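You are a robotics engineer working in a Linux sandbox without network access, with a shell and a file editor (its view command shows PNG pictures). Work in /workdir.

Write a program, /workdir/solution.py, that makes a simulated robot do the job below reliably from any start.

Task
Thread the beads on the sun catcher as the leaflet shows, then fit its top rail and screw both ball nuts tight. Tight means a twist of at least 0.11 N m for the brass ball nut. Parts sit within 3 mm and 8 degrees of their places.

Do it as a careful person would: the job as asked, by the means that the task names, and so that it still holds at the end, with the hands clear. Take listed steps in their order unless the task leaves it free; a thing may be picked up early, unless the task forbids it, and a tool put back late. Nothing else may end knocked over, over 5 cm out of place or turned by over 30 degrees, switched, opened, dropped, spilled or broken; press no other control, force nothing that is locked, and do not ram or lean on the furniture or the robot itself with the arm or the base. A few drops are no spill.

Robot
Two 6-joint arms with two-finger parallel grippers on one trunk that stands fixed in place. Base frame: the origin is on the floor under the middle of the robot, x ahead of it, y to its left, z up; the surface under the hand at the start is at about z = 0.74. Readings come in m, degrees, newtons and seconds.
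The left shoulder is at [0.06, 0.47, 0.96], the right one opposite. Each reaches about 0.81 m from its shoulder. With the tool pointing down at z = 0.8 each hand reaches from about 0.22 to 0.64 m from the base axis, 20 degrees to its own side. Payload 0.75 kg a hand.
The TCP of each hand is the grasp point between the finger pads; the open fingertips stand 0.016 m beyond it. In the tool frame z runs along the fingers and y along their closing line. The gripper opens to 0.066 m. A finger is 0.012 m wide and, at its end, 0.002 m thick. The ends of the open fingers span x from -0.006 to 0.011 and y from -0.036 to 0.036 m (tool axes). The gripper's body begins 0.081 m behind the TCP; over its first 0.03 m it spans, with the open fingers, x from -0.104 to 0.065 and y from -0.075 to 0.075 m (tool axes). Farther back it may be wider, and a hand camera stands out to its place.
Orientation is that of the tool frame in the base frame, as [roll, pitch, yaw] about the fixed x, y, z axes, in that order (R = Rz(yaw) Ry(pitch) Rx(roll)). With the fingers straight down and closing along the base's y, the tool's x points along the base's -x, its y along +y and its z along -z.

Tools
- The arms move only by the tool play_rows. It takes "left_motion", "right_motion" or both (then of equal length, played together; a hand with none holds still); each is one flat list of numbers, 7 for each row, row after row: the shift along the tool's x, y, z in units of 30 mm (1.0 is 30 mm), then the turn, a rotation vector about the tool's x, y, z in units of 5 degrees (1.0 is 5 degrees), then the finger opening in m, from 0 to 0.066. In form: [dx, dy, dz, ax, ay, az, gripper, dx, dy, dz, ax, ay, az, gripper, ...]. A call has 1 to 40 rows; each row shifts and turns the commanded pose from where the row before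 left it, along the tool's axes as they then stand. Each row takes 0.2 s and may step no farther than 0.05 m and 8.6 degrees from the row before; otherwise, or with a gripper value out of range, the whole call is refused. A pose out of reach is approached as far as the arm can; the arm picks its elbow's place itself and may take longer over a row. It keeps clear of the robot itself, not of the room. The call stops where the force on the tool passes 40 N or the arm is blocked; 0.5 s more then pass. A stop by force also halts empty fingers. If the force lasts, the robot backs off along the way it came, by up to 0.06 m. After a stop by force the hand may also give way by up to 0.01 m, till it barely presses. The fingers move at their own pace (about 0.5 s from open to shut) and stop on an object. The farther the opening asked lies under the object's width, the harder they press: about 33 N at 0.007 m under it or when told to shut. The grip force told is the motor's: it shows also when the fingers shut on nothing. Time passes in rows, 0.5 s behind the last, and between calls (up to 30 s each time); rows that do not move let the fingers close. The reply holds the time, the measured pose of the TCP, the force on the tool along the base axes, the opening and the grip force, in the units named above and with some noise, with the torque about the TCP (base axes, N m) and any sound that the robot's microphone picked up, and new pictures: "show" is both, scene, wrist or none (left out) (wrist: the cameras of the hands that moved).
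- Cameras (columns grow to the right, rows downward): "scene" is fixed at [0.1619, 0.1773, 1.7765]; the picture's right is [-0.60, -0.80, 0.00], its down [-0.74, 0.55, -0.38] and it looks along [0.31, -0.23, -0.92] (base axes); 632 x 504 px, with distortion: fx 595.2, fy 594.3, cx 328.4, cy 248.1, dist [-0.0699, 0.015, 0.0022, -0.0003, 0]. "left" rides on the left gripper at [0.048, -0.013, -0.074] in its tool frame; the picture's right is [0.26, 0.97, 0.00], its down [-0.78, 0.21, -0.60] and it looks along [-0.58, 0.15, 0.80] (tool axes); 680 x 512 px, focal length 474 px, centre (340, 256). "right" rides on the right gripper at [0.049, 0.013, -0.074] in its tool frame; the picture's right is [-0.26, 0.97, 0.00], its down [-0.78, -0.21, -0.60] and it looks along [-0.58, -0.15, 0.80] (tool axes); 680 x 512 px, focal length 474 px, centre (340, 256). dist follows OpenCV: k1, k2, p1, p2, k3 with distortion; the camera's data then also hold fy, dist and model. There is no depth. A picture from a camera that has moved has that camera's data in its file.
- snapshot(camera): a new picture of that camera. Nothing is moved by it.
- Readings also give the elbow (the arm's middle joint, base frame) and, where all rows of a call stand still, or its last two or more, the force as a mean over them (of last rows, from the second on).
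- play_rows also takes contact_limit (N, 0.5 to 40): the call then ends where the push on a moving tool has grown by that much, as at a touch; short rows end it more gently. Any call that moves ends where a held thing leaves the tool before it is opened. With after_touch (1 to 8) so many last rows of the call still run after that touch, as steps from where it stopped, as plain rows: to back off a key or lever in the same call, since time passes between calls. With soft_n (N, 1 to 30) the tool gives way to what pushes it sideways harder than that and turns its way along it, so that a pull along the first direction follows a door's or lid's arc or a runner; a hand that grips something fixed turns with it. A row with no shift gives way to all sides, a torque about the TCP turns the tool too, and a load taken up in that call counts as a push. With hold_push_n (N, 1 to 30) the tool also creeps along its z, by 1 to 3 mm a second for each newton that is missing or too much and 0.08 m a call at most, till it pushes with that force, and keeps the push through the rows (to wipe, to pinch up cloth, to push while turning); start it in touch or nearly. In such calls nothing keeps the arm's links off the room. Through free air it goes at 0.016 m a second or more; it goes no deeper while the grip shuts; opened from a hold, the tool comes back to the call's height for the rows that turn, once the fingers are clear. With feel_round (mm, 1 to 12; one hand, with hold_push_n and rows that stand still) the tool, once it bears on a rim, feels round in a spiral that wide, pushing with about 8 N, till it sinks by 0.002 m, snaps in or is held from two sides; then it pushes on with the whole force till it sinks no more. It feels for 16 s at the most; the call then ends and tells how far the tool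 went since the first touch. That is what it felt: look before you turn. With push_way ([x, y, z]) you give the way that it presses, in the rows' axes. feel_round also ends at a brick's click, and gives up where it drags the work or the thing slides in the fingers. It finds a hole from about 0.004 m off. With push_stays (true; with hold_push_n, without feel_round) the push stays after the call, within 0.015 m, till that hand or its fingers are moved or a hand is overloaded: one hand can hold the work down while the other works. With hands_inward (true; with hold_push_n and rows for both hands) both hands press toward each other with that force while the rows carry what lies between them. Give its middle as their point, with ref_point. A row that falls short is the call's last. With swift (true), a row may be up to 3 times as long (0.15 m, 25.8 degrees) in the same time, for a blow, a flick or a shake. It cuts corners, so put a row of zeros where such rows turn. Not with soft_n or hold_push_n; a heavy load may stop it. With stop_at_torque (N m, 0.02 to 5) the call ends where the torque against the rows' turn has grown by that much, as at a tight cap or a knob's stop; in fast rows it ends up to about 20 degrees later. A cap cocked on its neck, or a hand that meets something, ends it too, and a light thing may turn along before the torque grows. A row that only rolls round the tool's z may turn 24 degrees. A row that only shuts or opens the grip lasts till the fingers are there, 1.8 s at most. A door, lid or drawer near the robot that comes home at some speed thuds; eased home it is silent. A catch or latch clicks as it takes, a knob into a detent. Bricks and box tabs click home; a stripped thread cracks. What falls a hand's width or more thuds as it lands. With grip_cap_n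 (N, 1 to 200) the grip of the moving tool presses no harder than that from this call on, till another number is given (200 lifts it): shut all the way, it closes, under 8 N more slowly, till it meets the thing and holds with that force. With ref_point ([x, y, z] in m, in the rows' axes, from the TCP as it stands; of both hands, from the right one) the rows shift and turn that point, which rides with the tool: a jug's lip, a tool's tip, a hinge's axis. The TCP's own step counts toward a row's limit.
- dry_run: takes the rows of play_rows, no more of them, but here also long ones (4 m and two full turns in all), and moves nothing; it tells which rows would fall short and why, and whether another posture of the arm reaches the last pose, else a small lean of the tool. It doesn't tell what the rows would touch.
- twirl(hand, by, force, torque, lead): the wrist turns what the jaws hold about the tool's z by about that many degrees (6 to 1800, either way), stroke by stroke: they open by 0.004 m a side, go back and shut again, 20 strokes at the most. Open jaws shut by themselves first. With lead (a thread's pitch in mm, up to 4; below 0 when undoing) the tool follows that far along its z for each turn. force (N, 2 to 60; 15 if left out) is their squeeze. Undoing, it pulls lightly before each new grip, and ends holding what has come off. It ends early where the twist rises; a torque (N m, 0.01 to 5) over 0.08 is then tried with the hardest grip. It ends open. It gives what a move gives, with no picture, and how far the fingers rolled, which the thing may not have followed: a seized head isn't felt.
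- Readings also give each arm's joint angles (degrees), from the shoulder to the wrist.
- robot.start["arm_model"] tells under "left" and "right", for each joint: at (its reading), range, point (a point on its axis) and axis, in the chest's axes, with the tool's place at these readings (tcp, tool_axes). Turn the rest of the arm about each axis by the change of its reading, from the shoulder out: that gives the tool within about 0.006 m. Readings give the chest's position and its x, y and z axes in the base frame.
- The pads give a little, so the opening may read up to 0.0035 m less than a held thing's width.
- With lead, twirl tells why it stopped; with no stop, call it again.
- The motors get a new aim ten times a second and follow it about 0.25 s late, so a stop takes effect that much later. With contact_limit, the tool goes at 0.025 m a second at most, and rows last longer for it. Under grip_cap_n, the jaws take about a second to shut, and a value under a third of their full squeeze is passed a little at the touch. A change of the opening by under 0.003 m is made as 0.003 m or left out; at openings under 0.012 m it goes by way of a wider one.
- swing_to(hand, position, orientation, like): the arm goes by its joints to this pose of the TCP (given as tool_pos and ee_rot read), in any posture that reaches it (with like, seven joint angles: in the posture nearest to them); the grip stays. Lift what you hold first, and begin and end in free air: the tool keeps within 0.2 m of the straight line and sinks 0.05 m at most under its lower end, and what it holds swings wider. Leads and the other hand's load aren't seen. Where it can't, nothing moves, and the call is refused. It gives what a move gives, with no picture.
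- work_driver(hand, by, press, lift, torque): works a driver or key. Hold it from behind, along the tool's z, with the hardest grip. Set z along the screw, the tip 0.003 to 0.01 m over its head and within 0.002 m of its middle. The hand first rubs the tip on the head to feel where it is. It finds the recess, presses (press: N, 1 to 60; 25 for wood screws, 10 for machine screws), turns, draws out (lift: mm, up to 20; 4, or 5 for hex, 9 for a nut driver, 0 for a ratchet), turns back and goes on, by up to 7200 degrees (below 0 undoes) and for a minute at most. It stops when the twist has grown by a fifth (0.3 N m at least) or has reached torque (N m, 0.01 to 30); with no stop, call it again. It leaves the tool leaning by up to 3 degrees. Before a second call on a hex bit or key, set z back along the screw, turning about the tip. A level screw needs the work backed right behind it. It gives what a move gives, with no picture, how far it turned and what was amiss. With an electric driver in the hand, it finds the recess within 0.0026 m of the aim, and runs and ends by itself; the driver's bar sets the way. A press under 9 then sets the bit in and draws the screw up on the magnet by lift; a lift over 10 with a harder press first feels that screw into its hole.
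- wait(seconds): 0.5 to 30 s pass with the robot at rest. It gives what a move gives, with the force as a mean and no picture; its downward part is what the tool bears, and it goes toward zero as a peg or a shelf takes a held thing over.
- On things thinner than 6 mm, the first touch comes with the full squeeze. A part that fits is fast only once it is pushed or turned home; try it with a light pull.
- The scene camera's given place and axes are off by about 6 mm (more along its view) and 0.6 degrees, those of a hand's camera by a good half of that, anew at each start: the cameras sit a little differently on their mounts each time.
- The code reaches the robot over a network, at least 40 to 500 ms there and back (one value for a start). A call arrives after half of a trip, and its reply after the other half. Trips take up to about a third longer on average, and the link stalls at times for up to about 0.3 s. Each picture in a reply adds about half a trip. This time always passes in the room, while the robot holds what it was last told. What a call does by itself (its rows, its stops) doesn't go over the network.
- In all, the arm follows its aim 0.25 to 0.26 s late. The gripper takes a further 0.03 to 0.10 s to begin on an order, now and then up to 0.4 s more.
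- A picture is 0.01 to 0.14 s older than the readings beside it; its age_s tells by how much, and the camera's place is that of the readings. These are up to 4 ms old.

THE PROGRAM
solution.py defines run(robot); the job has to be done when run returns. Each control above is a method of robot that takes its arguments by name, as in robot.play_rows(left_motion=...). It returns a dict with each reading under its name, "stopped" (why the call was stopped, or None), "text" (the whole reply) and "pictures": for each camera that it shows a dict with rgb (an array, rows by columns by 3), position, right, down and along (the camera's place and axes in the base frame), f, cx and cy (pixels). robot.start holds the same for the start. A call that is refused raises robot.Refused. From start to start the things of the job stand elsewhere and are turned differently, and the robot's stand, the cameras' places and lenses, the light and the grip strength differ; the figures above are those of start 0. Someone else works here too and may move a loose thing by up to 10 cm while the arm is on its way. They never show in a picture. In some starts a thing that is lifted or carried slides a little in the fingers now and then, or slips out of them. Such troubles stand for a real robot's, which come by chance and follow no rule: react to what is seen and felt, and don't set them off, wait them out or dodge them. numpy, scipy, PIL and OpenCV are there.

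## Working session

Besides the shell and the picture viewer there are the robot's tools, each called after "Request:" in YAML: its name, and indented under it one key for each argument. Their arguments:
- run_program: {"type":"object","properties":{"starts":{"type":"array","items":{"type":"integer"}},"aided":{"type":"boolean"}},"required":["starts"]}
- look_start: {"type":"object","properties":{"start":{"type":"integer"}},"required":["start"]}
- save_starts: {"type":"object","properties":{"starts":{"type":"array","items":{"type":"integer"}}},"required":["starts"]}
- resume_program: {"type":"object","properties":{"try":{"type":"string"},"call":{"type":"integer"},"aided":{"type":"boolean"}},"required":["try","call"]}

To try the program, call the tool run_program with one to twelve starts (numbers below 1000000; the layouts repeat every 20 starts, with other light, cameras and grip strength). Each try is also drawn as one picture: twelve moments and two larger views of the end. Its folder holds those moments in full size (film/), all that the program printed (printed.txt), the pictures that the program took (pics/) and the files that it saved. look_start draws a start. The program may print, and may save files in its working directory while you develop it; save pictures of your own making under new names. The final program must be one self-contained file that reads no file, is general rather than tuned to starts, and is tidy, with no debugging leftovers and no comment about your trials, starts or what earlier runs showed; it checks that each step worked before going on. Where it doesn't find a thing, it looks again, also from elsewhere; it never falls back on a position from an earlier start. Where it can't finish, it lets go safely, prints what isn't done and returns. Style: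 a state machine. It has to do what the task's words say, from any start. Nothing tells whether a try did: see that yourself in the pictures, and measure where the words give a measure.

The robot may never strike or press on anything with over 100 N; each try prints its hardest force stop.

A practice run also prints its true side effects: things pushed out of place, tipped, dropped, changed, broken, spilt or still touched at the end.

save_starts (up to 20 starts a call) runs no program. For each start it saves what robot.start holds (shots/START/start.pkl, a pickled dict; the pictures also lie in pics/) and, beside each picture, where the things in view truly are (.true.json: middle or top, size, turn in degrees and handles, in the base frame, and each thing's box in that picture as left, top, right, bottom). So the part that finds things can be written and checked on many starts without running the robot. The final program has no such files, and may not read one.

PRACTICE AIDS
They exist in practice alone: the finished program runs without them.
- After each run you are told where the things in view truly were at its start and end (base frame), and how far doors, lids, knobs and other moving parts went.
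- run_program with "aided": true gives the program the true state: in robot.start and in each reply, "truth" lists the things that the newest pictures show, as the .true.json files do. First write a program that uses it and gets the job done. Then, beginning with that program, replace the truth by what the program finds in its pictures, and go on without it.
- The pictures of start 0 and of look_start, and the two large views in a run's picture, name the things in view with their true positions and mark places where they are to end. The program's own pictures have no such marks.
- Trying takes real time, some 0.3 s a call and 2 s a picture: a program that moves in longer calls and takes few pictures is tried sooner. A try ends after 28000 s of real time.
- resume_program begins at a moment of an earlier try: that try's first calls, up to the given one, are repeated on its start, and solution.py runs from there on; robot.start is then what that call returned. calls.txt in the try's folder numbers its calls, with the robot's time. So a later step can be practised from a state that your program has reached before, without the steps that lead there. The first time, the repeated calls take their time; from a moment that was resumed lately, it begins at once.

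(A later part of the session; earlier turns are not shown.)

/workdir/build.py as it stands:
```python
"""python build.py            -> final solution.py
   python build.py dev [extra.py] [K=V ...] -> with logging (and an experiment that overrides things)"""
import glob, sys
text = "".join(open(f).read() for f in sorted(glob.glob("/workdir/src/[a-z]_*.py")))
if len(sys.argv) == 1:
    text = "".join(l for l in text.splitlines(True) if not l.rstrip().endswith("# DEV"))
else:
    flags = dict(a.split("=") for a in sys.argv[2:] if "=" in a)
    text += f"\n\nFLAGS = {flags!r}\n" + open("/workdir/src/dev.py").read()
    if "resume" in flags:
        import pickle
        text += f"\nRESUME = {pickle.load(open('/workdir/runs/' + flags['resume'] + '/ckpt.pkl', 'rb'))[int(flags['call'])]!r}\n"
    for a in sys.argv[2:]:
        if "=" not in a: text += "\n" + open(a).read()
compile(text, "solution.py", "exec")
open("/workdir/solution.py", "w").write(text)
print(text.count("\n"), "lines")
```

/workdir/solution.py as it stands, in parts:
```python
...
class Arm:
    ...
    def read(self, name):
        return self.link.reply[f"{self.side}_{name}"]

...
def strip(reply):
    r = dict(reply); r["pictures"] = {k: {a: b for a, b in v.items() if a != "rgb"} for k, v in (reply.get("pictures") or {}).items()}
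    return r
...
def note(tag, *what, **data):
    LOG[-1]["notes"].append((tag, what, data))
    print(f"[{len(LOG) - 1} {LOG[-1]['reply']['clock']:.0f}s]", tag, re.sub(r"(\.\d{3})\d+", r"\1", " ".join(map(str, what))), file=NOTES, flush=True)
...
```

```bash
cd /workdir && cat src/h_worker.py src/dev.py
```

```text
# ------------------------------------------------------------------ skills

# Where each camera is aimed to see its side of the table: x, y and the tool's tilt.
SURVEY = {"left": ((0.28, 0.32, -20), (0.42, 0.32, -10), (0.56, 0.28, -5), (0.55, 0.1, -5), (0.4, 0.1, -10),
                   (0.27, 0.04, -15)),
          "right": ((0.28, -0.46, -20), (0.42, -0.46, -10), (0.56, -0.44, -5), (0.55, -0.25, -5), (0.4, -0.25, -10),
                    (0.27, -0.2, -15))}
DRIFT = 0.4 * MM  # Going down, the tool drifts away from its shoulder by about this much.


class Worker:
    """Looking, taking and putting down. The pose of the held part is told in its tool's axes."""

    def __init__(self, robot):
        self.link = Link(robot)
        self.left, self.right = self.arms = [Arm(self.link, side) for side in ("left", "right")]
        self.calibration = Calibration(self.arms)
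        self.room = Room(self.calibration)
        self.planner = Planner(self.room, self.arms)
        self.arm, self.held, self.origin = self.left, None, None

    def use(self, arm):
        """Makes an arm the working one, after parking the other."""
        if arm is not self.arm:
            self.park()
        self.arm = arm
        return arm

    def travel(self, *poses, **options):
        """Goes over the frame's top to the first pose, then on through the others."""
        detour = [self.arm.above(pose) for pose in (self.arm.tool, poses[0]) if pose.p[2] < SAFE - 5 * MM]
        self.arm.go(*detour, *poses, **options)

    def park(self):
        if length(self.arm.tool.p - self.arm.home.p) > 0.03:
            self.travel(self.arm.home, rest=0)

    def look_at(self, point, twist=0, tilt=0, distance=0.3):
        """A picture of a point, from the nearest pose to the wished one that the arm can take."""
        arm = self.arm
        wishes = [(abs(dt) / 10 + abs(dd) / 0.04 + abs(twist) * (1 - share) / 15, twist * share, tilt + dt, distance + dd)
                  for share in (1, 0.6, 0.3, 0) for dt in range(-30, 41, 5) for dd in np.arange(0, 0.25, 0.02)]
        for _, turned, tilted, away in sorted(wishes):
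            pose = arm.aimed_at(point, arm.bearing(point) + turned, tilted, away)
            if pose.p[2] > SAFE - 5 * MM and tilted < 40 and arm.ease(pose) > 3:
                self.travel(pose, rest=2, show="wrist", grip=None if self.held else arm.WIDE)
                return arm.look()
        raise Trouble(f"the {arm.side} camera can't be aimed at {point.round(2)}")

    def search_fingers(self):
        """Two pictures in which the fingertips were found, each at another opening."""
        arm, views = self.arm, []
        for opening, twist in ((0.05, 0), (0.025, 0), (0.04, 35), (0.03, -35), (0.045, -70)):
            arm.swing_to(Pose(arm.home.p, turn_z(twist) @ arm.home.R))
            arm.set_grip(opening, show="wrist")
            view = arm.look()
            views += [view] * self.calibration.see_fingers(view)
            if len(views) == 2:
                return views
        raise Trouble(f"the {arm.side} camera doesn't show the fingers")

    def search_frame(self, moved):
        for aside, twist in (((0, 0), 0), ((-0.06, 0), 25), ((0.06, 0), -25), ((0, 0.1), 0), ((0, -0.1), 0)):
            view = self.look_at(self.room.frame.p + [*aside, 0.04], twist, 5, 0.38)
            if self.calibration.find_frame(view, moved):
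                return view
        raise Trouble("the frame isn't to be seen")

    def circle_frame(self, stations):
        """Looks at the frame from some (twist, tilt, distance); returns the pictures that showed it."""
        views = (self.look_at(self.room.frame.p + UP * 0.07, *station) for station in stations)
        return [view for view in views if self.calibration.see_frame(view, (16, 10, 6, 4, 2.5, 2.5))]

    def carry_frame(self, goal, grip, lift):
        """Carries the frame by its middle rod to a new place."""
        arm, sighting = self.arm, Sighting(self.room)
        self.travel(arm.behind(grip.at(sighting.point(0, ROD_HOLD))), grip=grip.opening, rest=2, show="wrist")
        if not sighting.update(arm.look()):
            raise Trouble("the frame isn't where it was")
        arm.go(grip.at(sighting.point(0, ROD_HOLD + 40)), rest=0)
        for _ in range(3):
            arm.hover(grip.at(sighting.point(0, ROD_HOLD + 20)).p, 1.0 * MM)
            if not sighting.update(arm.look()):
                raise Trouble("the frame isn't where it was")
            if length((arm.tool.out(grip.hold) - sighting.point(0, ROD_HOLD))[:2]) < 1.5 * MM:
                break
        arm.sink(grip.at(sighting.point(0, ROD_HOLD)).p[2])
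        start, taken = sighting.pose, arm.tool
        note("rod at", taken.into(sighting.point(0, ROD_HOLD)) / MM)  # DEV
        arm.set_grip(0.0, rest=5)
        arm.strain_to(taken.p[2] + lift)
        note("lifted", (arm.tool.p - taken.p) / MM, arm.opening)  # DEV
        for pose in frame_path(start, goal):
            aim = (pose @ start.inverse() @ taken).shifted(UP * lift)
            if arm.opening < 1.5 * MM or arm.move(aim.shifted(arm.aim.p - arm.tool.p), step=0.008, rest=0):
                break
            note("carried", (arm.tool.p - aim.p) / MM, arm.opening / MM)  # DEV
        if arm.opening > 1.5 * MM:
            arm.strain_to(taken.p[2] + MM)
            arm.shift(-UP * 6 * MM, step=0.003)
        note("set down", (arm.tool.p - aim.p + UP * lift) / MM, (arm.aim.p - arm.tool.p) / MM, arm.opening / MM)  # DEV
        self.calibration.put_frame(arm.tool @ taken.inverse() @ start, 5, 6)
        self.let_go(27 * MM)
        arm.shift(UP * 0.03, step=0.012)

    @contextmanager
    def trying(self, pose):
        """Marks a tool pose as one to avoid if the work at it fails."""
        try:
            yield
        except Trouble:
            self.arm.snags.append(pose)
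            raise

    def inspect(self, part, grip):
        """Finds a loose part from behind the pose that would take it."""
        if grip:
            self.travel(self.arm.behind(grip.at(part.pose.p)), grip=max(grip.opening, 0.045), rest=2, show="wrist")
        view = self.arm.look() if grip else self.look_at(part.pose.p, distance=0.22)
        floor = self.room.floor(part.pose.p)
        self.room.hide_frame(view, floor <= FELT)
        if not part.locate(view, floor):
            self.room.loose.remove(part)
            raise Trouble(f"the {part} isn't where it was")
        self.room.loose = [other for other in self.room.loose
                           if other is part or length(other.pose.p - part.pose.p) > 15 * MM]

    def faces(self, part, grip):
        """Whether the hand stands behind the pose that would take a part."""
        return self.arm.aim.is_near(self.arm.behind(grip.at(part.pose.p)), 0.02, 7)

    def reach_round(self, part, grip):
        """Brings the open fingers down around a loose part."""
        arm, floor = self.arm, self.room.floor(part.pose.p)
        if not self.faces(part, grip):
            self.inspect(part, grip)
        over = UP * (part.pose.out(part.points)[:, 2].max() - part.pose.p[2] + 10 * MM)
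        arm.go(grip.at(part.pose.p + over + UP * 0.02), grip=grip.opening, rest=0)
        for _ in range(3):
            if arm.hover(grip.at(part.pose.p + over).p, 1.3 * MM):
                raise Trouble(f"something is in the way of the {part}")
            if not part.track(arm.look(), floor):
                raise Trouble(f"the {part} isn't where it was")
            miss = (arm.tool.out(grip.hold) - part.pose.p) @ turn_z(grip.azimuth)
            if abs(miss[0]) < 2 * MM and abs(miss[1]) < 1.5 * MM:
                break
        arm.sink(grip.at(part.pose.p).p[2])
        left = arm.tool.p[2] - grip.at(part.pose.p).p[2]
        note("grasp", str(part), grip[:3], "at", arm.tool.into(part.pose.p) / MM, "left", left / MM)  # DEV
        if left > 15 * MM - grip.hold[2]:
            raise Trouble(f"the fingers don't get down around the {part}")

    def take(self, part, grip):
        """Takes a loose part, and finds how it lies in the fingers."""
        arm = self.arm
        self.reach_round(part, grip)
        in_hand = arm.tool.inverse() @ part.pose
        if part.kind == "rail":
            in_hand = Pose(in_hand.p, swing(in_hand.R[:, 1], [0, np.sign(in_hand.R[1, 1]), 0]) @ in_hand.R)
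        arm.set_grip(0.0, rest=5, grip_cap_n=200)
        self.room.loose.remove(part)
        self.origin = part.pose.p, grip.axes
        self.held, part.pose = part, Pose(in_hand.p * [1, 0, 1], in_hand.R)
        if arm.shift(UP * 0.035, step=0.012, rest=1, show="wrist"):
            raise Trouble(f"the {part} didn't come up")
        self.check_grip()
        self.see_held(arm.look(), 2.0)

    def check_grip(self):
        if self.arm.opening < self.held.width - 7 * MM:
            raise Trouble(f"the {self.held} isn't in the fingers")

    def see_held(self, view, play=1.0):
        """Finds the held part's pose in the fingers; returns whether it showed.

        It counts as having slid only if that fits clearly better.
        """
        part, before = self.held, view.tool @ self.held.pose
        turns = np.array([0.4, 1.0, 0.4] if part.kind == "rail" else [1.5, 2.0, 1.5]) * play
        fit, merit = part.fit(view, before, spread(turns, np.array([0.3, 0.15, 0.4]) * play, view.tool.R), (6, 4, 2.5, 2.5))
        guesses = [np.zeros(6)]
        if min(support(fit) + 0.1, support(fit, part.holes, 1) if fit.expected[part.holes].sum() > 8 else 1) < 0.75:
            guesses += [np.r_[roll, pitch, 0, 0, 0, 0] for roll in (0, -8, 8) for pitch in (0, -8, 8, -18, 18)][1:]
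            guesses += [np.r_[0, pitch, 0, x, 0, z] for pitch in (0, -12, 12) for x in (-3, 0, 3) for z in (-3, 0, 3) if x or z]
        slid, more = part.best_fit(view, [view.tool @ part.pose.nudged(guess) for guess in guesses],
                                   spread(2.5 * turns, (1.5, 0.25, 1.5), view.tool.R))
        note("held", str(part), round(view.opening / MM, 1), part.pose.step_to(view.tool.inverse() @ fit.pose), view.tool.into(fit.pose.p) / MM, fit.found, fit.expected, len(guesses), round(more - merit), *(["SLID", part.pose.step_to(view.tool.inverse() @ slid.pose), slid.found] if more > merit + 0.3 * fit.expected.sum() else []), pose=fit.pose, slid=slid.pose, kind=part.kind)  # DEV
        if more > merit + 0.3 * fit.expected.sum():
            ray = unit(before.p - view.camera.p)
            farther = (slid.pose.p - before.p) @ ray
            fit = slid._replace(pose=slid.pose.shifted(-ray * farther * (part.kind != "rail" and farther < 2.5 * MM)))
        if support(fit, least=40) < 0.3:
            return False
        part.pose = view.tool.inverse() @ fit.pose
        view.block(fit.pose.out(part.points), 3)
        return True

    def watch_held(self, play=1.0):
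        """A picture in which the held part has been found."""
        view = self.arm.look()
        self.check_grip()
        if not self.see_held(view, play):
            raise Trouble(f"the {self.held} isn't to be seen in the fingers")
        return view

    def sight(self, sighting, loose=0.0):
        """Finds both the held part and the frame in one picture; returns whether the frame was found."""
        return sighting.update(self.watch_held(1 + loose), loose)

    def put_down(self, spot, axes):
        """Sets the held part down at a spot with the tool at these axes."""
        arm, part, floor = self.arm, self.held, self.room.floor(spot)

        def tool_pose():
            return Pose(part.resting(spot, axes @ part.pose.R, floor).p - axes @ part.pose.p, axes)

        self.travel(tool_pose().shifted(UP * 0.04), tool_pose().shifted(UP * 0.015), rest=1, show="wrist")
        self.check_grip()
        self.see_held(arm.look())
        arm.sink(tool_pose().p[2] - 1.5 * MM, 5 * MM, 2.5)
        note("put", str(part), "left", (arm.tool.p - tool_pose().p)[2] / MM, "lean", angle_between(arm.tool.R @ part.pose.axis, UP))  # DEV
        part.pose = arm.tool @ part.pose
        self.let_go(13 * MM)
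        self.room.loose.append(part)
        arm.shift(UP * 0.02 - arm.tool.axis * 0.01, -arm.tool.axis * 0.03, rest=1)

    def let_go(self, spare):
        self.arm.set_grip(min(self.arm.opening + spare, Arm.WIDE), rest=4)
        self.held = None


class Sighting:
    """The frame's pose as one arm sees it from close by, which is truer for that arm than the calibration's."""

    def __init__(self, room):
        self.room, self.pose = room, room.frame
        self.covariance = spread((0.25, 0.25, 0.8), (2.0, 2.0, 0.7))

    def update(self, view, loose=0.0):
        """Fits what a picture shows of the frame; returns whether it is there. loose (mm) allows for a push."""
        def fit_from(play, reaches, along=0.0):
            covariance = self.covariance + spread((0.08 + 0.2 * loose, 0.08 + 0.2 * loose, 0.08 + 0.4 * play),
                                                  (0.25 + play, 0.25 + play, 0.25 + 0.3 * loose))
            start = self.pose.shifted(self.pose.R[:, 0] * along * MM)
            return fit_shape(view, self.room.calibration.shape, self.pose, covariance, reaches, start, 3.0), covariance

        brass = slice(1, None)
        fit, covariance = fit_from(loose, (14, 8, 5, 3, 2.5))
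        if fit.expected.sum() < 15:
            return True
        if support(fit) < 0.5 or (fit.expected[brass].sum() > 15 and support(fit, brass) < 0.45):
            others = [fit_from(loose + 4, (30, 20, 14, 8, 5, 3, 2.5))]
            others += [fit_from(loose + 4, (10, 6, 4, 2.5), along) for along in (3, -3, 6, -6, 10, -10)]
            other = max(others, key=lambda pair: support(pair[0]) + support(pair[0], brass))
            note("frame doubt", fit.found[:8], other[0].found[:8], other[0].expected[:8], self.pose.step_to(other[0].pose))  # DEV
            if support(other[0]) > 0.5 and (support(fit) < 0.5 or support(other[0], brass) > support(fit, brass) + 0.25):
                fit, covariance = other
        note("frame", self.room.frame.step_to(fit.pose), fit.found[:8], fit.expected[:8], pose=fit.pose, shape=[tuple(s) for s in self.room.calibration.shape])  # DEV
        if support(fit) < 0.5:
            return False
        self.pose, self.covariance = fit.pose, np.linalg.inv(np.linalg.inv(covariance) + fit.info)
        return True

    def point(self, x, z):
        return self.pose.out([x * MM, 0, z * MM])


class Insertion:
    """Brings the hole of the held bead or nut onto the rod or stud at x. Places on the frame are in mm."""

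    def __init__(self, worker, x, axes):
        self.worker, self.arm, self.part, self.x, self.axes = worker, worker.arm, worker.held, x, axes
        self.top, self.height = (STUD_TOP, NUT) if self.part.kind == "nut" else (ROD_TOP, BEAD)
        self.sighting = Sighting(worker.room)

    @property
    def mouth(self):
        """The lower end of the hole, in the tool's axes."""
        return self.part.pose.out([0, 0, -self.height / 2 * MM])

    @property
    def lean(self):
        return angle_between(self.arm.tool.R @ self.part.pose.axis, UP)

    def miss(self):
        """Where the mouth is, from the tip, in mm."""
        return (self.arm.tool.out(self.mouth) - self.sighting.point(self.x, self.top)) / MM

    def tool_over(self, gap, aside=0.0):
        """The tool pose that holds the part upright with its mouth a gap above the tip."""
        axes = swing(self.axes @ self.part.pose.axis, UP) @ self.axes
        if angle_between(axes[:, 2], self.axes[:, 2]) > (4 if self.part.kind == "nut" else 16):
            raise Trouble(f"the {self.part} has turned in the fingers")
        return Pose(self.sighting.point(self.x + aside, self.top + gap) - axes @ self.mouth, axes)

    def look_beside(self, side, go, loose=0.0):
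        """Looks at the tip where the picture isn't hidden by the part or the fingers."""
        pose = self.tool_over(32)
        camera = pose @ self.arm.mount()
        ray, tip = camera.R @ [0.17 * side, -0.36, 1], self.sighting.point(self.x, self.top) - camera.p
        go(self.arm.reachable(pose.shifted(tip - ray * tip[2] / ray[2])), rest=3, show="wrist")
        if not self.worker.sight(self.sighting, loose):
            raise Trouble("the frame isn't where it was")

    def take_up(self, gap):
        """Lowers the part's known place along the camera's line of sight, where a touch showed a gap (mm) too much."""
        ray = unit(self.part.pose.p - self.arm.mount().p)
        self.part.pose = self.part.pose.shifted(ray * gap * MM / -(self.arm.tool.R @ ray)[2])

    def feel_rail(self):
        """Sets the nut on the rail for a moment, which tells how far it stands out of the fingers."""
        arm, aside = self.arm, -22 * np.sign(self.x)
        arm.go(self.tool_over(22, aside), rest=0)
        arm.hover(self.tool_over(RAIL_TOP - self.top + 4, aside).p, 2 * MM)
        arm.sink(arm.tool.p[2] - (self.miss()[2] + self.top - RAIL_TOP + 4) * MM, 3 * MM)
        note("felt", self.miss()[2] + self.top - RAIL_TOP, arm.read("contact_force"))  # DEV
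        self.take_up(np.clip(self.miss()[2] + self.top - RAIL_TOP, -3, 3))
        arm.shift(UP * 0.03, step=0.012)

    def slip_on(self, depth):
        """Lowers the part by depth (mm) over the tip, trying again where it lands on its rim."""
        arm = self.arm
        self.look_beside(-1, self.worker.travel)
        self.look_beside(1, arm.go)
        if self.part.kind == "nut":
            self.feel_rail()
        arm.go(self.tool_over(22), rest=0)
        for attempt in range(12):
            drift = turn_z(arm.bearing(arm.tool.p))[:, 0] * DRIFT
            if arm.hover(self.sighting.point(self.x, self.top + 5) - arm.tool.R @ self.mouth - drift, 0.65 * MM):
                self.take_up(np.clip(self.miss()[2] - 0.3, 0, 3))
            elif self.worker.sight(self.sighting):
                note("over", self.miss() @ turn_z(arm.bearing(arm.tool.p)), "lean", self.lean)  # DEV
                if self.lean > 3:
                    arm.shift(UP * 0.02)
                    arm.go(self.tool_over(22), rest=0)
                    continue
                if length((self.miss() + drift / MM)[:2]) > 0.9:
                    continue
                if self.lower(depth):
                    return
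            arm.shift(UP * 0.03, step=0.012)
            self.look_beside((-1) ** attempt, arm.go, 1.5)
            arm.go(self.tool_over(22), rest=0)
        raise Trouble(f"the {self.part} doesn't go on")

    def lower(self, depth):
        """Goes down onto the tip; returns whether the tip has entered the hole."""
        arm = self.arm
        touched = arm.sink(arm.tool.p[2] - (self.miss()[2] + depth) * MM, 4 * MM)
        gap = self.miss()[2]
        note("touch", touched, self.miss() @ turn_z(arm.bearing(arm.tool.p)), arm.read("contact_force"))  # DEV
        self.worker.sight(self.sighting, 0.7)
        note("in", self.miss() @ turn_z(arm.bearing(arm.tool.p)), self.lean, arm.read("contact_force"))  # DEV
        if length(self.miss()[:2]) < 3 and self.miss()[2] < (-1.3 if self.part.kind == "nut" else -5.5):
            return True
        if touched:
            self.take_up(np.clip(gap - 0.3, 0, 2))
        return False
import re, pickle, sys, time, traceback, copy
np.set_printoptions(suppress=True, linewidth=200, precision=2, legacy="1.25")
LOG, JOB, NOTES = [], [], open('notes.txt', 'w')
def strip(reply):
    r = dict(reply); r["pictures"] = {k: {a: b for a, b in v.items() if a != "rgb"} for k, v in (reply.get("pictures") or {}).items()}
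    return r
def state():
    if not JOB or not hasattr(JOB[0], "calibration"): return None
    c = JOB[0].calibration
    return dict(errors={a.side: a.errors.copy() for a in c.arms}, place=c.place.copy())
_call = Link.call
def call(self, control, **arguments):
    LOG[-1]["state"] = state()
    stack = [f.name for f in traceback.extract_stack()[:-1] if f.filename.endswith("solution.py")]
    try: reply = _call(self, control, **arguments)
    except Trouble as t:
        print("REFUSED", t); raise
    LOG.append(dict(control=control, args=arguments, reply=strip(reply), stack=stack, notes=[]))
    if reply.get("stopped"): note("stopped", reply["stopped"])
    return reply
Link.call = call
def note(tag, *what, **data):
    LOG[-1]["notes"].append((tag, what, data))
    print(f"[{len(LOG) - 1} {LOG[-1]['reply']['clock']:.0f}s]", tag, re.sub(r"(\.\d{3})\d+", r"\1", " ".join(map(str, what))), file=NOTES, flush=True)
def truth(name):
    return [t for t in LOG[-1]["reply"].get("truth", []) if name in t["name"]]
CKPT = {}
def dumps(x):
    import io
    class P(pickle.Pickler):
        def persistent_id(self, o):
            if o is JOB[0].link: return "link"
            if isinstance(o, type) and globals().get(o.__name__) is o and o.__module__ == Pose.__module__: return o.__name__
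    f = io.BytesIO(); P(f).dump(x); return f.getvalue()
def loads(b, link):
    import io
    class U(pickle.Unpickler):
        def persistent_load(self, k): return link if k == "link" else globals()[k]
    return U(io.BytesIO(b)).load()
def checkpoint(job, state):
    n = len(LOG) - 1 + int(FLAGS.get("call", 0))
    CKPT.setdefault(n, (state.__name__, dumps(job.__dict__), dumps(LOG[0].get("first", LOG[0]["reply"]))))
    pickle.dump(CKPT, open("ckpt.pkl", "wb"))
    return n
_init = Job.__init__
def init(self, robot):
    JOB.append(self); _init(self, robot)
    if "layers" in FLAGS: self.todo = self.todo[:int(FLAGS["layers"])] + self.todo[5:]
Job.__init__ = init
_run = run
def run(robot):
    LOG.append(dict(control="start", args={}, reply=strip(robot.start), stack=[], notes=[]))
    t0 = time.process_time()
    try:
        if "RESUME" in globals():
            job = Job.__new__(Job); JOB.append(job); link = Link(robot)
            job.__dict__.update(loads(RESUME[1], link))
            for part in job.room.loose + job.room.mounted: part.__init__(part.kind, part.pose)
            LOG[0]["first"] = loads(RESUME[2], link)
            job.work(getattr(job, FLAGS.get("state", RESUME[0])))
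        else: _run(robot)
    except Exception: traceback.print_exc(file=sys.stdout)
    LOG[-1]["state"] = state()
    print("cpu", round(time.process_time() - t0), "calls", len(LOG))
    def plain(x):
        if isinstance(x, Pose): return ("Pose", x.p, x.R)
        if isinstance(x, dict): return {k: plain(v) for k, v in x.items()}
        if isinstance(x, (list, tuple)): return [plain(v) for v in x]
        return x
    pickle.dump(plain(LOG), open("log.pkl", "wb"))
```

```bash
cd /workdir && ls runs | tail -30 && grep -h -E "\] (not )?tight " runs/032*/notes.txt runs/027*/notes.txt | cut -c1-260; ls runs/032_start20; cat runs/032_start20/printed.txt
```

```text
025_start7
026_start10
026_start11
026_start12
026_start13
026_start8
026_start9
027_start13
027_start14
027_start15
027_start16
027_start17
027_start18
027_start19
028_start17
029_start17
030_start17
031_start17
032_start20
032_start21
032_start22
032_start23
032_start24
032_start25
032_start26
032_start27
032_start28
032_start29
032_start30
032_start31
[870 1715s] not tight 0.113 0.06 [ 0.12  0.15  0.05  0.12  0.11  0.11  0.08  0.09  0.12  0.07  0.08 -0.04  0.03  0.08  0.04  0.07  0.09  0.1   0.09  0.1   0.07  0.05  0.1   0.1 ] 5.0 29.6 [16.3 16.3 16.3 16.3 16.3 16.3 16.3 16.3 16.3 16.3 16.2 15.9 15.8 15.6 1
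[892 1745s] tight 0.196 0.06 [ 0.03 -0.03 -0.04 -0.05 -0.05  0.02  0.18  0.25  0.16] 4.4 29.6 [16.3 16.3 16.1 15.9 15.8 15.6 15.6 15.6 15.8]
[1022 1996s] not tight 0.14 0.06 [ 0.1   0.08  0.13  0.13  0.16  0.13  0.09 -0.02  0.08 -0.01  0.06  0.09  0.06  0.13  0.08  0.14  0.08 -0.01  0.07  0.1   0.08  0.05 -0.04 -0.02] -0.5 23.2 [15.6 15.6 15.6 15.8 15.8 15.8 15.9 15.6 15.6 15.4 15.3 15.1 15.  15.  
[1055 2047s] tight 0.196 0.06 [0.18 0.19 0.22] -0.6 29.8 [15.8 15.8 15.8]
[805 1508s] tight 0.188 0.055 [ 0.    0.02 -0.01  0.03  0.03  0.03  0.03  0.07  0.07  0.03  0.    0.07  0.06  0.06  0.08  0.08  0.05  0.23  0.29] 1.6 32.8 [16.2 15.8 15.8 15.8 15.8 15.8 15.8 15.8 15.8 15.5 15.5 15.5 15.5 15.5 15.5 15.5 15.5 15.5 15.5]
[920 1726s] tight 0.173 0.06 [ 0.03  0.05  0.06 -0.01 -0.01  0.04  0.08  0.04  0.16  0.15  0.21] 0.4 32.3 [16.6 16.2 16.2 15.8 15.8 15.8 15.5 15.5 15.5 15.5 15.5]
[943 1790s] tight 0.17 0.05 [ 0.06  0.07  0.11  0.06  0.07  0.02 -0.05  0.04  0.06  0.1   0.16  0.12  0.21  0.18] 6.2 33.4 [16.6 16.6 16.6 16.2 16.2 16.2 15.8 15.5 15.5 15.5 15.5 15.5 15.5 15.5]
[1063 2010s] not tight 0.163 0.06 [0.09 0.14 0.19 0.16 0.04 0.06 0.06 0.05 0.08 0.03 0.05 0.07 0.06 0.06 0.08 0.06 0.11 0.03 0.1  0.06 0.04 0.12 0.09 0.07] 4.8 32.5 [16.6 16.6 16.6 16.6 16.6 16.6 16.6 16.6 16.6 16.6 16.6 16.6 16.6 16.6 16.6 16.6 16.6 16.6 16.6
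[1078 2030s] tight 0.216 0.06 [0.26 0.39] 4.0 32.8 [15.5 15.8]
[741 1675s] tight 0.186 0.05 [ 0.04  0.13  0.13  0.1   0.11  0.11  0.15  0.12  0.07  0.07  0.09  0.08  0.03 -0.01  0.05 -0.06  0.06  0.17  0.18  0.21] 0.3 25.1 [16.4 16.4 16.4 16.4 16.5 16.6 16.6 16.7 16.7 16.7 16.6 16.6 16.5 16.3 16.2 15.9 15.9 15.8 15.8 15.8
[840 1909s] tight 0.206 0.05 [0.09 0.15 0.19 0.28] 3.7 25.2 [16.1 16.1 16.1 16.2]
[974 1987s] not tight 0.15 0.05 [ 0.   -0.08 -0.07 -0.01  0.04  0.09  0.1   0.13  0.13  0.15  0.17  0.13  0.    0.09  0.05  0.04  0.06  0.03  0.07  0.06  0.06  0.06  0.06  0.08] 4.6 25.5 [16.4 16.1 15.8 15.5 15.5 15.5 15.5 15.5 15.5 15.5 15.5 15.7 15.7 15.7 15
[995 2019s] tight 0.193 0.05 [-0.01  0.03  0.1   0.16  0.32] 2.4 26.2 [16.  15.8 15.7 15.7 15.8]
[1113 2254s] tight 0.176 0.05 [ 0.1   0.16  0.13  0.12  0.12  0.11  0.11  0.1   0.04  0.    0.01  0.    0.   -0.11  0.08  0.11  0.19  0.23] 0.7 26.0 [16.4 16.4 16.4 16.7 16.7 16.7 16.7 16.7 16.7 16.5 16.4 16.2 16.  15.7 15.5 15.5 15.5 15.7]
[812 1780s] tight 0.17 0.05 [0.1  0.14 0.17 0.18 0.16] 0.8 29.8 [15.7 15.7 15.7 15.7 15.7]
[919 2025s] tight 0.190 0.05 [ 0.07  0.05  0.03  0.02 -0.09  0.03  0.09  0.1   0.14  0.16  0.19  0.22] 1.4 29.9 [16.5 16.3 16.3 16.2 15.8 15.8 15.7 15.7 15.7 15.7 15.7 15.7]
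[1082 2085s] tight 0.190 0.06 [ 0.1   0.09  0.09  0.06  0.06  0.08 -0.04 -0.02  0.01  0.01 -0.05  0.02  0.1   0.14  0.16  0.17  0.24] 2.4 23.4 [16.4 16.6 16.6 16.6 16.6 16.6 16.6 16.4 16.4 16.2 16.  15.8 15.8 15.6 15.6 15.6 15.8]
[1251 2397s] not tight 0.060 0.06 [ 0.04  0.04  0.04  0.06  0.05  0.05  0.   -0.04 -0.03 -0.03  0.01  0.02  0.05  0.06  0.06  0.04  0.06  0.04  0.08  0.05  0.04  0.04  0.07  0.01] 4.8 23.1 [16.6 16.6 16.6 16.6 16.6 16.4 16.4 16.2 16.  15.8 15.6 15.6 15.6 15.6 
[1287 2451s] tight 0.176 0.06 [-0.05  0.   -0.03  0.01  0.13  0.18  0.22] 0.0 23.6 [16.4 16.2 16.  15.8 15.8 15.8 16. ]
[793 1716s] tight 0.166 0.05 [0.07 0.13 0.13 0.2  0.17] 0.2 33.0 [16.3 16.3 16.3 16.3 16.4]
[909 1965s] tight 0.17 0.05 [ 0.05  0.1   0.1   0.1   0.07  0.04 -0.04 -0.04 -0.07  0.04  0.03  0.06  0.07  0.11  0.15  0.16  0.2 ] 4.2 33.0 [16.6 16.6 16.6 16.6 16.6 16.4 16.2 16.  15.8 15.6 15.5 15.5 15.4 15.4 15.5 15.5 15.5]
[1021 2192s] not tight 0.139 0.04 [0.13 0.11 0.18 0.01 0.03 0.03 0.04 0.09 0.07 0.15 0.14 0.09 0.04 0.02 0.07 0.11 0.1  0.06 0.07 0.08 0.05 0.1  0.09 0.1 ] 3.6 32.9 [16.5 16.5 16.5 16.4 16.2 16.1 15.8 15.6 15.5 15.4 15.5 15.4 15.4 15.4 15.4 15.4 15.4 15.4 15.4
[1064 2252s] tight 0.173 0.04 [0.07 0.01 0.05 0.09 0.1  0.07 0.12 0.08 0.11 0.13 0.11 0.07 0.13 0.1  0.12 0.09 0.09 0.16 0.08 0.13 0.2  0.11 0.21] 4.3 32.5 [16.3 16.1 16.  15.8 15.7 15.6 15.6 15.6 15.6 15.6 15.6 15.6 15.6 15.6 15.6 15.6 15.6 15.6 15.6 15.6 15.
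[1167 2483s] tight 0.176 0.05 [0.1  0.11 0.14 0.18 0.21] 1.0 33.4 [16.  16.  16.  16.  16.1]
[832 1518s] tight 0.166 0.05 [0.04 0.02 0.05 0.1  0.04 0.17 0.16 0.1  0.24] -0.2 32.4 [16.  16.  15.6 15.6 15.6 15.6 15.6 15.6 15.6]
[941 1724s] tight 0.180 0.05 [0.02 0.07 0.04 0.12 0.14 0.19 0.16 0.19] 0.1 32.9 [16.  15.6 15.6 15.6 15.6 15.6 15.6 15.6]
[865 1720s] not tight 0.076 0.06 [ 0.06  0.12  0.05  0.05  0.02  0.01  0.01  0.03 -0.07 -0.04  0.    0.01  0.05  0.08  0.02  0.07  0.05  0.02  0.08  0.07  0.05  0.03  0.06  0.06] 1.9 27.5 [16.6 16.6 16.6 16.6 16.6 16.6 16.3 16.3 16.  16.  15.7 15.7 15.7 15.7 1
[886 1746s] tight 0.200 0.06 [ 0.01  0.01 -0.07 -0.08 -0.02  0.01  0.12  0.26  0.22] 6.5 26.6 [16.3 16.3 16.  16.  15.7 15.7 15.7 15.7 15.7]
[1005 1980s] tight 0.180 0.06 [ 0.1   0.14  0.14  0.14  0.07  0.07  0.05  0.04  0.07 -0.03  0.    0.04  0.03 -0.02  0.02  0.03  0.17  0.16  0.21] 1.1 26.4 [16.6 16.6 16.6 16.6 16.6 16.6 16.6 16.6 16.6 16.6 16.3 16.3 16.3 16.  16.  16.  15.7 15.7 15.7]
[813 1531s] tight 0.179 0.04 [0.1  0.03 0.11 0.14 0.17 0.16 0.21] 0.9 19.4 [15.8 15.8 15.8 15.8 15.8 15.8 16. ]
[953 1784s] not tight 0.099 0.05 [ 0.02  0.05  0.03  0.   -0.03  0.02 -0.05  0.07  0.02 -0.04  0.09  0.02  0.05  0.02  0.07  0.05  0.04  0.11  0.1   0.09  0.03  0.07  0.07  0.03] 5.6 19.9 [16.8 16.8 16.7 16.7 16.5 16.2 16.2 15.8 15.8 15.7 15.7 15.7 15.7 15.7 1
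[975 1812s] tight 0.193 0.05 [ 0.03  0.02  0.   -0.04  0.09  0.06  0.19  0.2   0.19] 2.8 19.6 [16.7 16.4 16.2 16.1 16.  15.8 15.8 16.  16.1]
[866 1608s] tight 0.166 0.05 [-0.04 -0.06 -0.05  0.05  0.06  0.13  0.15  0.16  0.19] 1.0 32.3 [16.1 16.1 15.8 15.8 15.5 15.5 15.5 15.5 15.5]
[996 1847s] tight 0.183 0.05 [ 0.12  0.13  0.15  0.17  0.09  0.1   0.07  0.1   0.07  0.06 -0.01  0.03  0.05  0.03  0.04  0.15  0.18  0.22] -0.7 31.8 [16.4 16.4 16.7 16.7 16.7 16.7 16.7 16.7 16.4 16.4 16.4 16.1 16.1 15.8 15.8 15.5 15.5 15.5]
[804 1480s] not tight 0.086 0.04 [0.05 0.03 0.06 0.05 0.05 0.05 0.07 0.06 0.06 0.05 0.06 0.1  0.03 0.09 0.07 0.07 0.1  0.07 0.08 0.11 0.06 0.08 0.06 0.06] 4.6 32.9 [16.5 16.5 16.5 16.5 16.5 16.5 16.5 16.5 16.5 16.5 16.5 16.5 16.5 16.5 16.5 16.5 16.5 16.5 16.5 
[818 1500s] tight 0.223 0.04 [0.29 0.38] 0.6 32.6 [15.8 15.8]
[925 1712s] tight 0.193 0.05 [0.06 0.12 0.1  0.06 0.05 0.   0.01 0.04 0.13 0.12 0.1  0.22 0.26] 0.0 32.7 [16.5 16.5 16.5 16.5 16.5 16.3 16.  16.  15.8 15.8 15.8 15.8 15.8]
[870 1664s] tight 0.171 0.065 [0.04 0.07 0.11 0.21 0.2 ] 0.4 33.4 [16.2 16.2 16.2 16.2 16.5]
[982 1886s] tight 0.196 0.06 [0.09 0.12 0.11 0.15 0.2  0.24] 0.5 33.0 [16.2 16.2 16.2 16.2 16.2 16.2]
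[840 1989s] tight 0.186 0.05 [ 0.07  0.05  0.01 -0.02 -0.01 -0.03  0.06  0.03  0.11  0.12  0.15  0.15  0.26] 3.3 33.1 [16.4 16.3 16.2 16.1 15.8 15.7 15.6 15.5 15.5 15.4 15.4 15.5 15.5]
[949 2256s] tight 0.193 0.06 [ 0.04  0.01 -0.01 -0.05 -0.02  0.09  0.11  0.1   0.16  0.19  0.23] -1.3 33.0 [16.4 16.3 16.1 15.8 15.8 15.6 15.6 15.6 15.6 15.6 15.6]
[841 1576s] tight 0.233 0.06 [ 0.04  0.08  0.17  0.13  0.15  0.13  0.13  0.12  0.07  0.07  0.03 -0.01  0.    0.02  0.04  0.02  0.21  0.23  0.26] 1.1 30.0 [16.5 16.5 16.5 16.5 16.5 16.5 16.5 16.5 16.5 16.5 16.5 16.2 16.2 16.  15.7 15.7 15.7 15.7 15.7]
[956 1794s] tight 0.190 0.06 [ 0.08  0.09  0.1   0.05  0.02 -0.02  0.05  0.   -0.02  0.02  0.06  0.05  0.12  0.16  0.2   0.21] 2.2 30.0 [16.5 16.5 16.5 16.5 16.5 16.5 16.5 16.2 16.  15.7 15.7 15.7 15.4 15.4 15.7 15.7]
[939 1844s] not tight 0.139 0.05 [ 0.12  0.14  0.16 -0.05 -0.01  0.03 -0.05 -0.02  0.    0.09  0.12  0.1   0.12  0.07  0.06  0.12  0.07  0.09  0.07  0.09  0.07  0.08  0.06  0.07] 7.8 32.5 [16.2 16.2 16.2 16.2 16.2 15.9 15.9 15.7 15.4 15.4 15.4 15.4 15.4 15.1 1
[954 1866s] tight 0.21 0.05 [0.16 0.23 0.24] 2.3 32.8 [15.7 15.7 15.9]
[1063 2087s] tight 0.186 0.05 [-0.07 -0.09  0.    0.02  0.06  0.07  0.1   0.1   0.11  0.13  0.23  0.2 ] 1.2 32.6 [16.2 15.9 15.7 15.7 15.4 15.4 15.4 15.4 15.4 15.4 15.4 15.7]
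[1003 2299s] tight 0.173 0.05 [ 0.06  0.06  0.06  0.02 -0.01  0.02 -0.02  0.05  0.13  0.08  0.12  0.13  0.15  0.15  0.22] 0.8 33.3 [16.8 16.4 16.4 16.4 16.4 16.  16.  15.6 15.6 15.6 15.6 15.6 15.6 15.6 15.6]
[1116 2553s] tight 0.166 0.05 [ 0.07  0.07  0.04  0.05  0.06 -0.06  0.01 -0.01  0.07  0.1   0.11  0.13  0.17  0.2 ] 2.2 33.1 [16.8 16.8 16.8 16.4 16.4 16.  16.  16.  16.  15.6 15.6 15.6 15.6 15.6]
calls.txt
ckpt.pkl
film
film.png
log.pkl
notes.txt
pics
printed.txt
solution.py
Setback: the blue bead isn't where it was.
The nut at 88 mm took a twist of 0.20 N m.
The nut at -88 mm took a twist of 0.20 N m.
The sun catcher is assembled.
cpu 60 calls 1062
```

```bash
cd /workdir && cp -r src tmp/src_032 && cat ed.py && python build.py && python - <<'E'
import ast,re,collections
t=open('solution.py').read()
tree=ast.parse(t)
defs=collections.Counter()
for n in ast.walk(tree):
    if isinstance(n,(ast.FunctionDef,ast.ClassDef)): defs[n.name]+=1
    if isinstance(n,ast.Name) and isinstance(n.ctx,ast.Store): defs[n.id]+=0
    if isinstance(n,ast.Attribute) and isinstance(n.ctx,ast.Store): defs[n.attr]+=0
    if isinstance(n,ast.alias): defs[n.asname or n.name]+=0
uses=collections.Counter()
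for n in ast.walk(tree):
    if isinstance(n,ast.Name) and isinstance(n.ctx,ast.Load): uses[n.id]+=1
    if isinstance(n,ast.Attribute) and isinstance(n.ctx,ast.Load): uses[n.attr]+=1
print("unused:",[d for d in defs if not uses[d]])
# per-function unused locals / args
for f in ast.walk(tree):
    if isinstance(f,ast.FunctionDef):
        st={n.id for n in ast.walk(f) if isinstance(n,ast.Name) and isinstance(n.ctx,ast.Store)}|{a.arg for a in f.args.args}
        ld={n.id for n in ast.walk(f) if isinstance(n,ast.Name) and isinstance(n.ctx,ast.Load)}
        if st-ld-{'_','self'}: print(f.name, st-ld-{'_','self'})
for i,l in enumerate(t.splitlines(),1):
    if len(l)>120: print(i,len(l),l.strip()[:150])
print([l for l in t.splitlines() if 'note(' in l or 'checkpoint' in l or 'DEV' in l])
E
python -m pyflakes solution.py 2>&1 | head
```

```text
def edit(f,*pairs):
    f='/workdir/src/'+f if '/' not in f else f
    s=open(f).read()
    for a,b in pairs:
        if isinstance(a,tuple):
            i=s.index(a[0]); j=s.index(a[1],i) if a[1] else len(s); s=s[:i]+b+s[j:]
        else:
            assert a in s,(f,a); s=s.replace(a,b)
    open(f,'w').write(s)
2209 lines
unused: ['__matmul__', 'on_level', '__str__', '_']
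regrasp {'cost'}
241 123 for points, sight in zip([body[0].points * [0.96, 0.96, 1], *halves], ((-0.5, 0.5), (0.5, 2), (-2, -0.5)))]
695 128 """Brings the TCP over a point, and no more than 3 mm under or 1.3 mm over its height; returns whether it met something.
1029 125 corners = np.vstack([np.c_[hull.points[hull.vertices], [room] * len(hull.vertices)] for hull, room in zip(hulls, extra)])
1109 121 + [placed(part.balls, self.carried(part, frame)) for part in self.loose if part is not without])
1150 126 corners = tray.out((np.r_[size, 0] / 2 - [4 * MM, 4 * MM, MM]) * [[1, 1, 1], [1, -1, 1], [-1, -1, 1], [-1, 1, 1]])
1455 125 choices = [(abs(tilt - 20) / 3 + max(abs(twist), abs(end)) / 5, (arm, Grip(arm.bearing(point) + twist, tilt, 0.022)))
1528 122 wishes = [(abs(dt) / 10 + abs(dd) / 0.04 + abs(twist) * (1 - share) / 15, twist * share, tilt + dt, distance + dd)
1662 124 fit, merit = part.fit(view, before, spread(turns, np.array([0.3, 0.15, 0.4]) * play, view.tool.R), (6, 4, 2.5, 2.5))
1666 128 guesses += [np.r_[0, pitch, 0, x, 0, z] for pitch in (0, -12, 12) for x in (-3, 0, 3) for z in (-3, 0, 3) if x or z]
1735 121 if support(other[0]) > 0.5 and (support(fit) < 0.5 or support(other[0], brass) > support(fit, brass) + 0.25):
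1941 123 self.part = next(part for part in self.room.mounted if part.kind == "nut" and part.pose.p[0] * self.step.x > 0)
2155 132 if support(fit, least=25) > 0.45 and abs(fit.pose.p[2] - TABLE - step.z * MM) < (2 if step.kind == "twist" else 3) * MM:
[]
python3.13: No module named pyflakes
```

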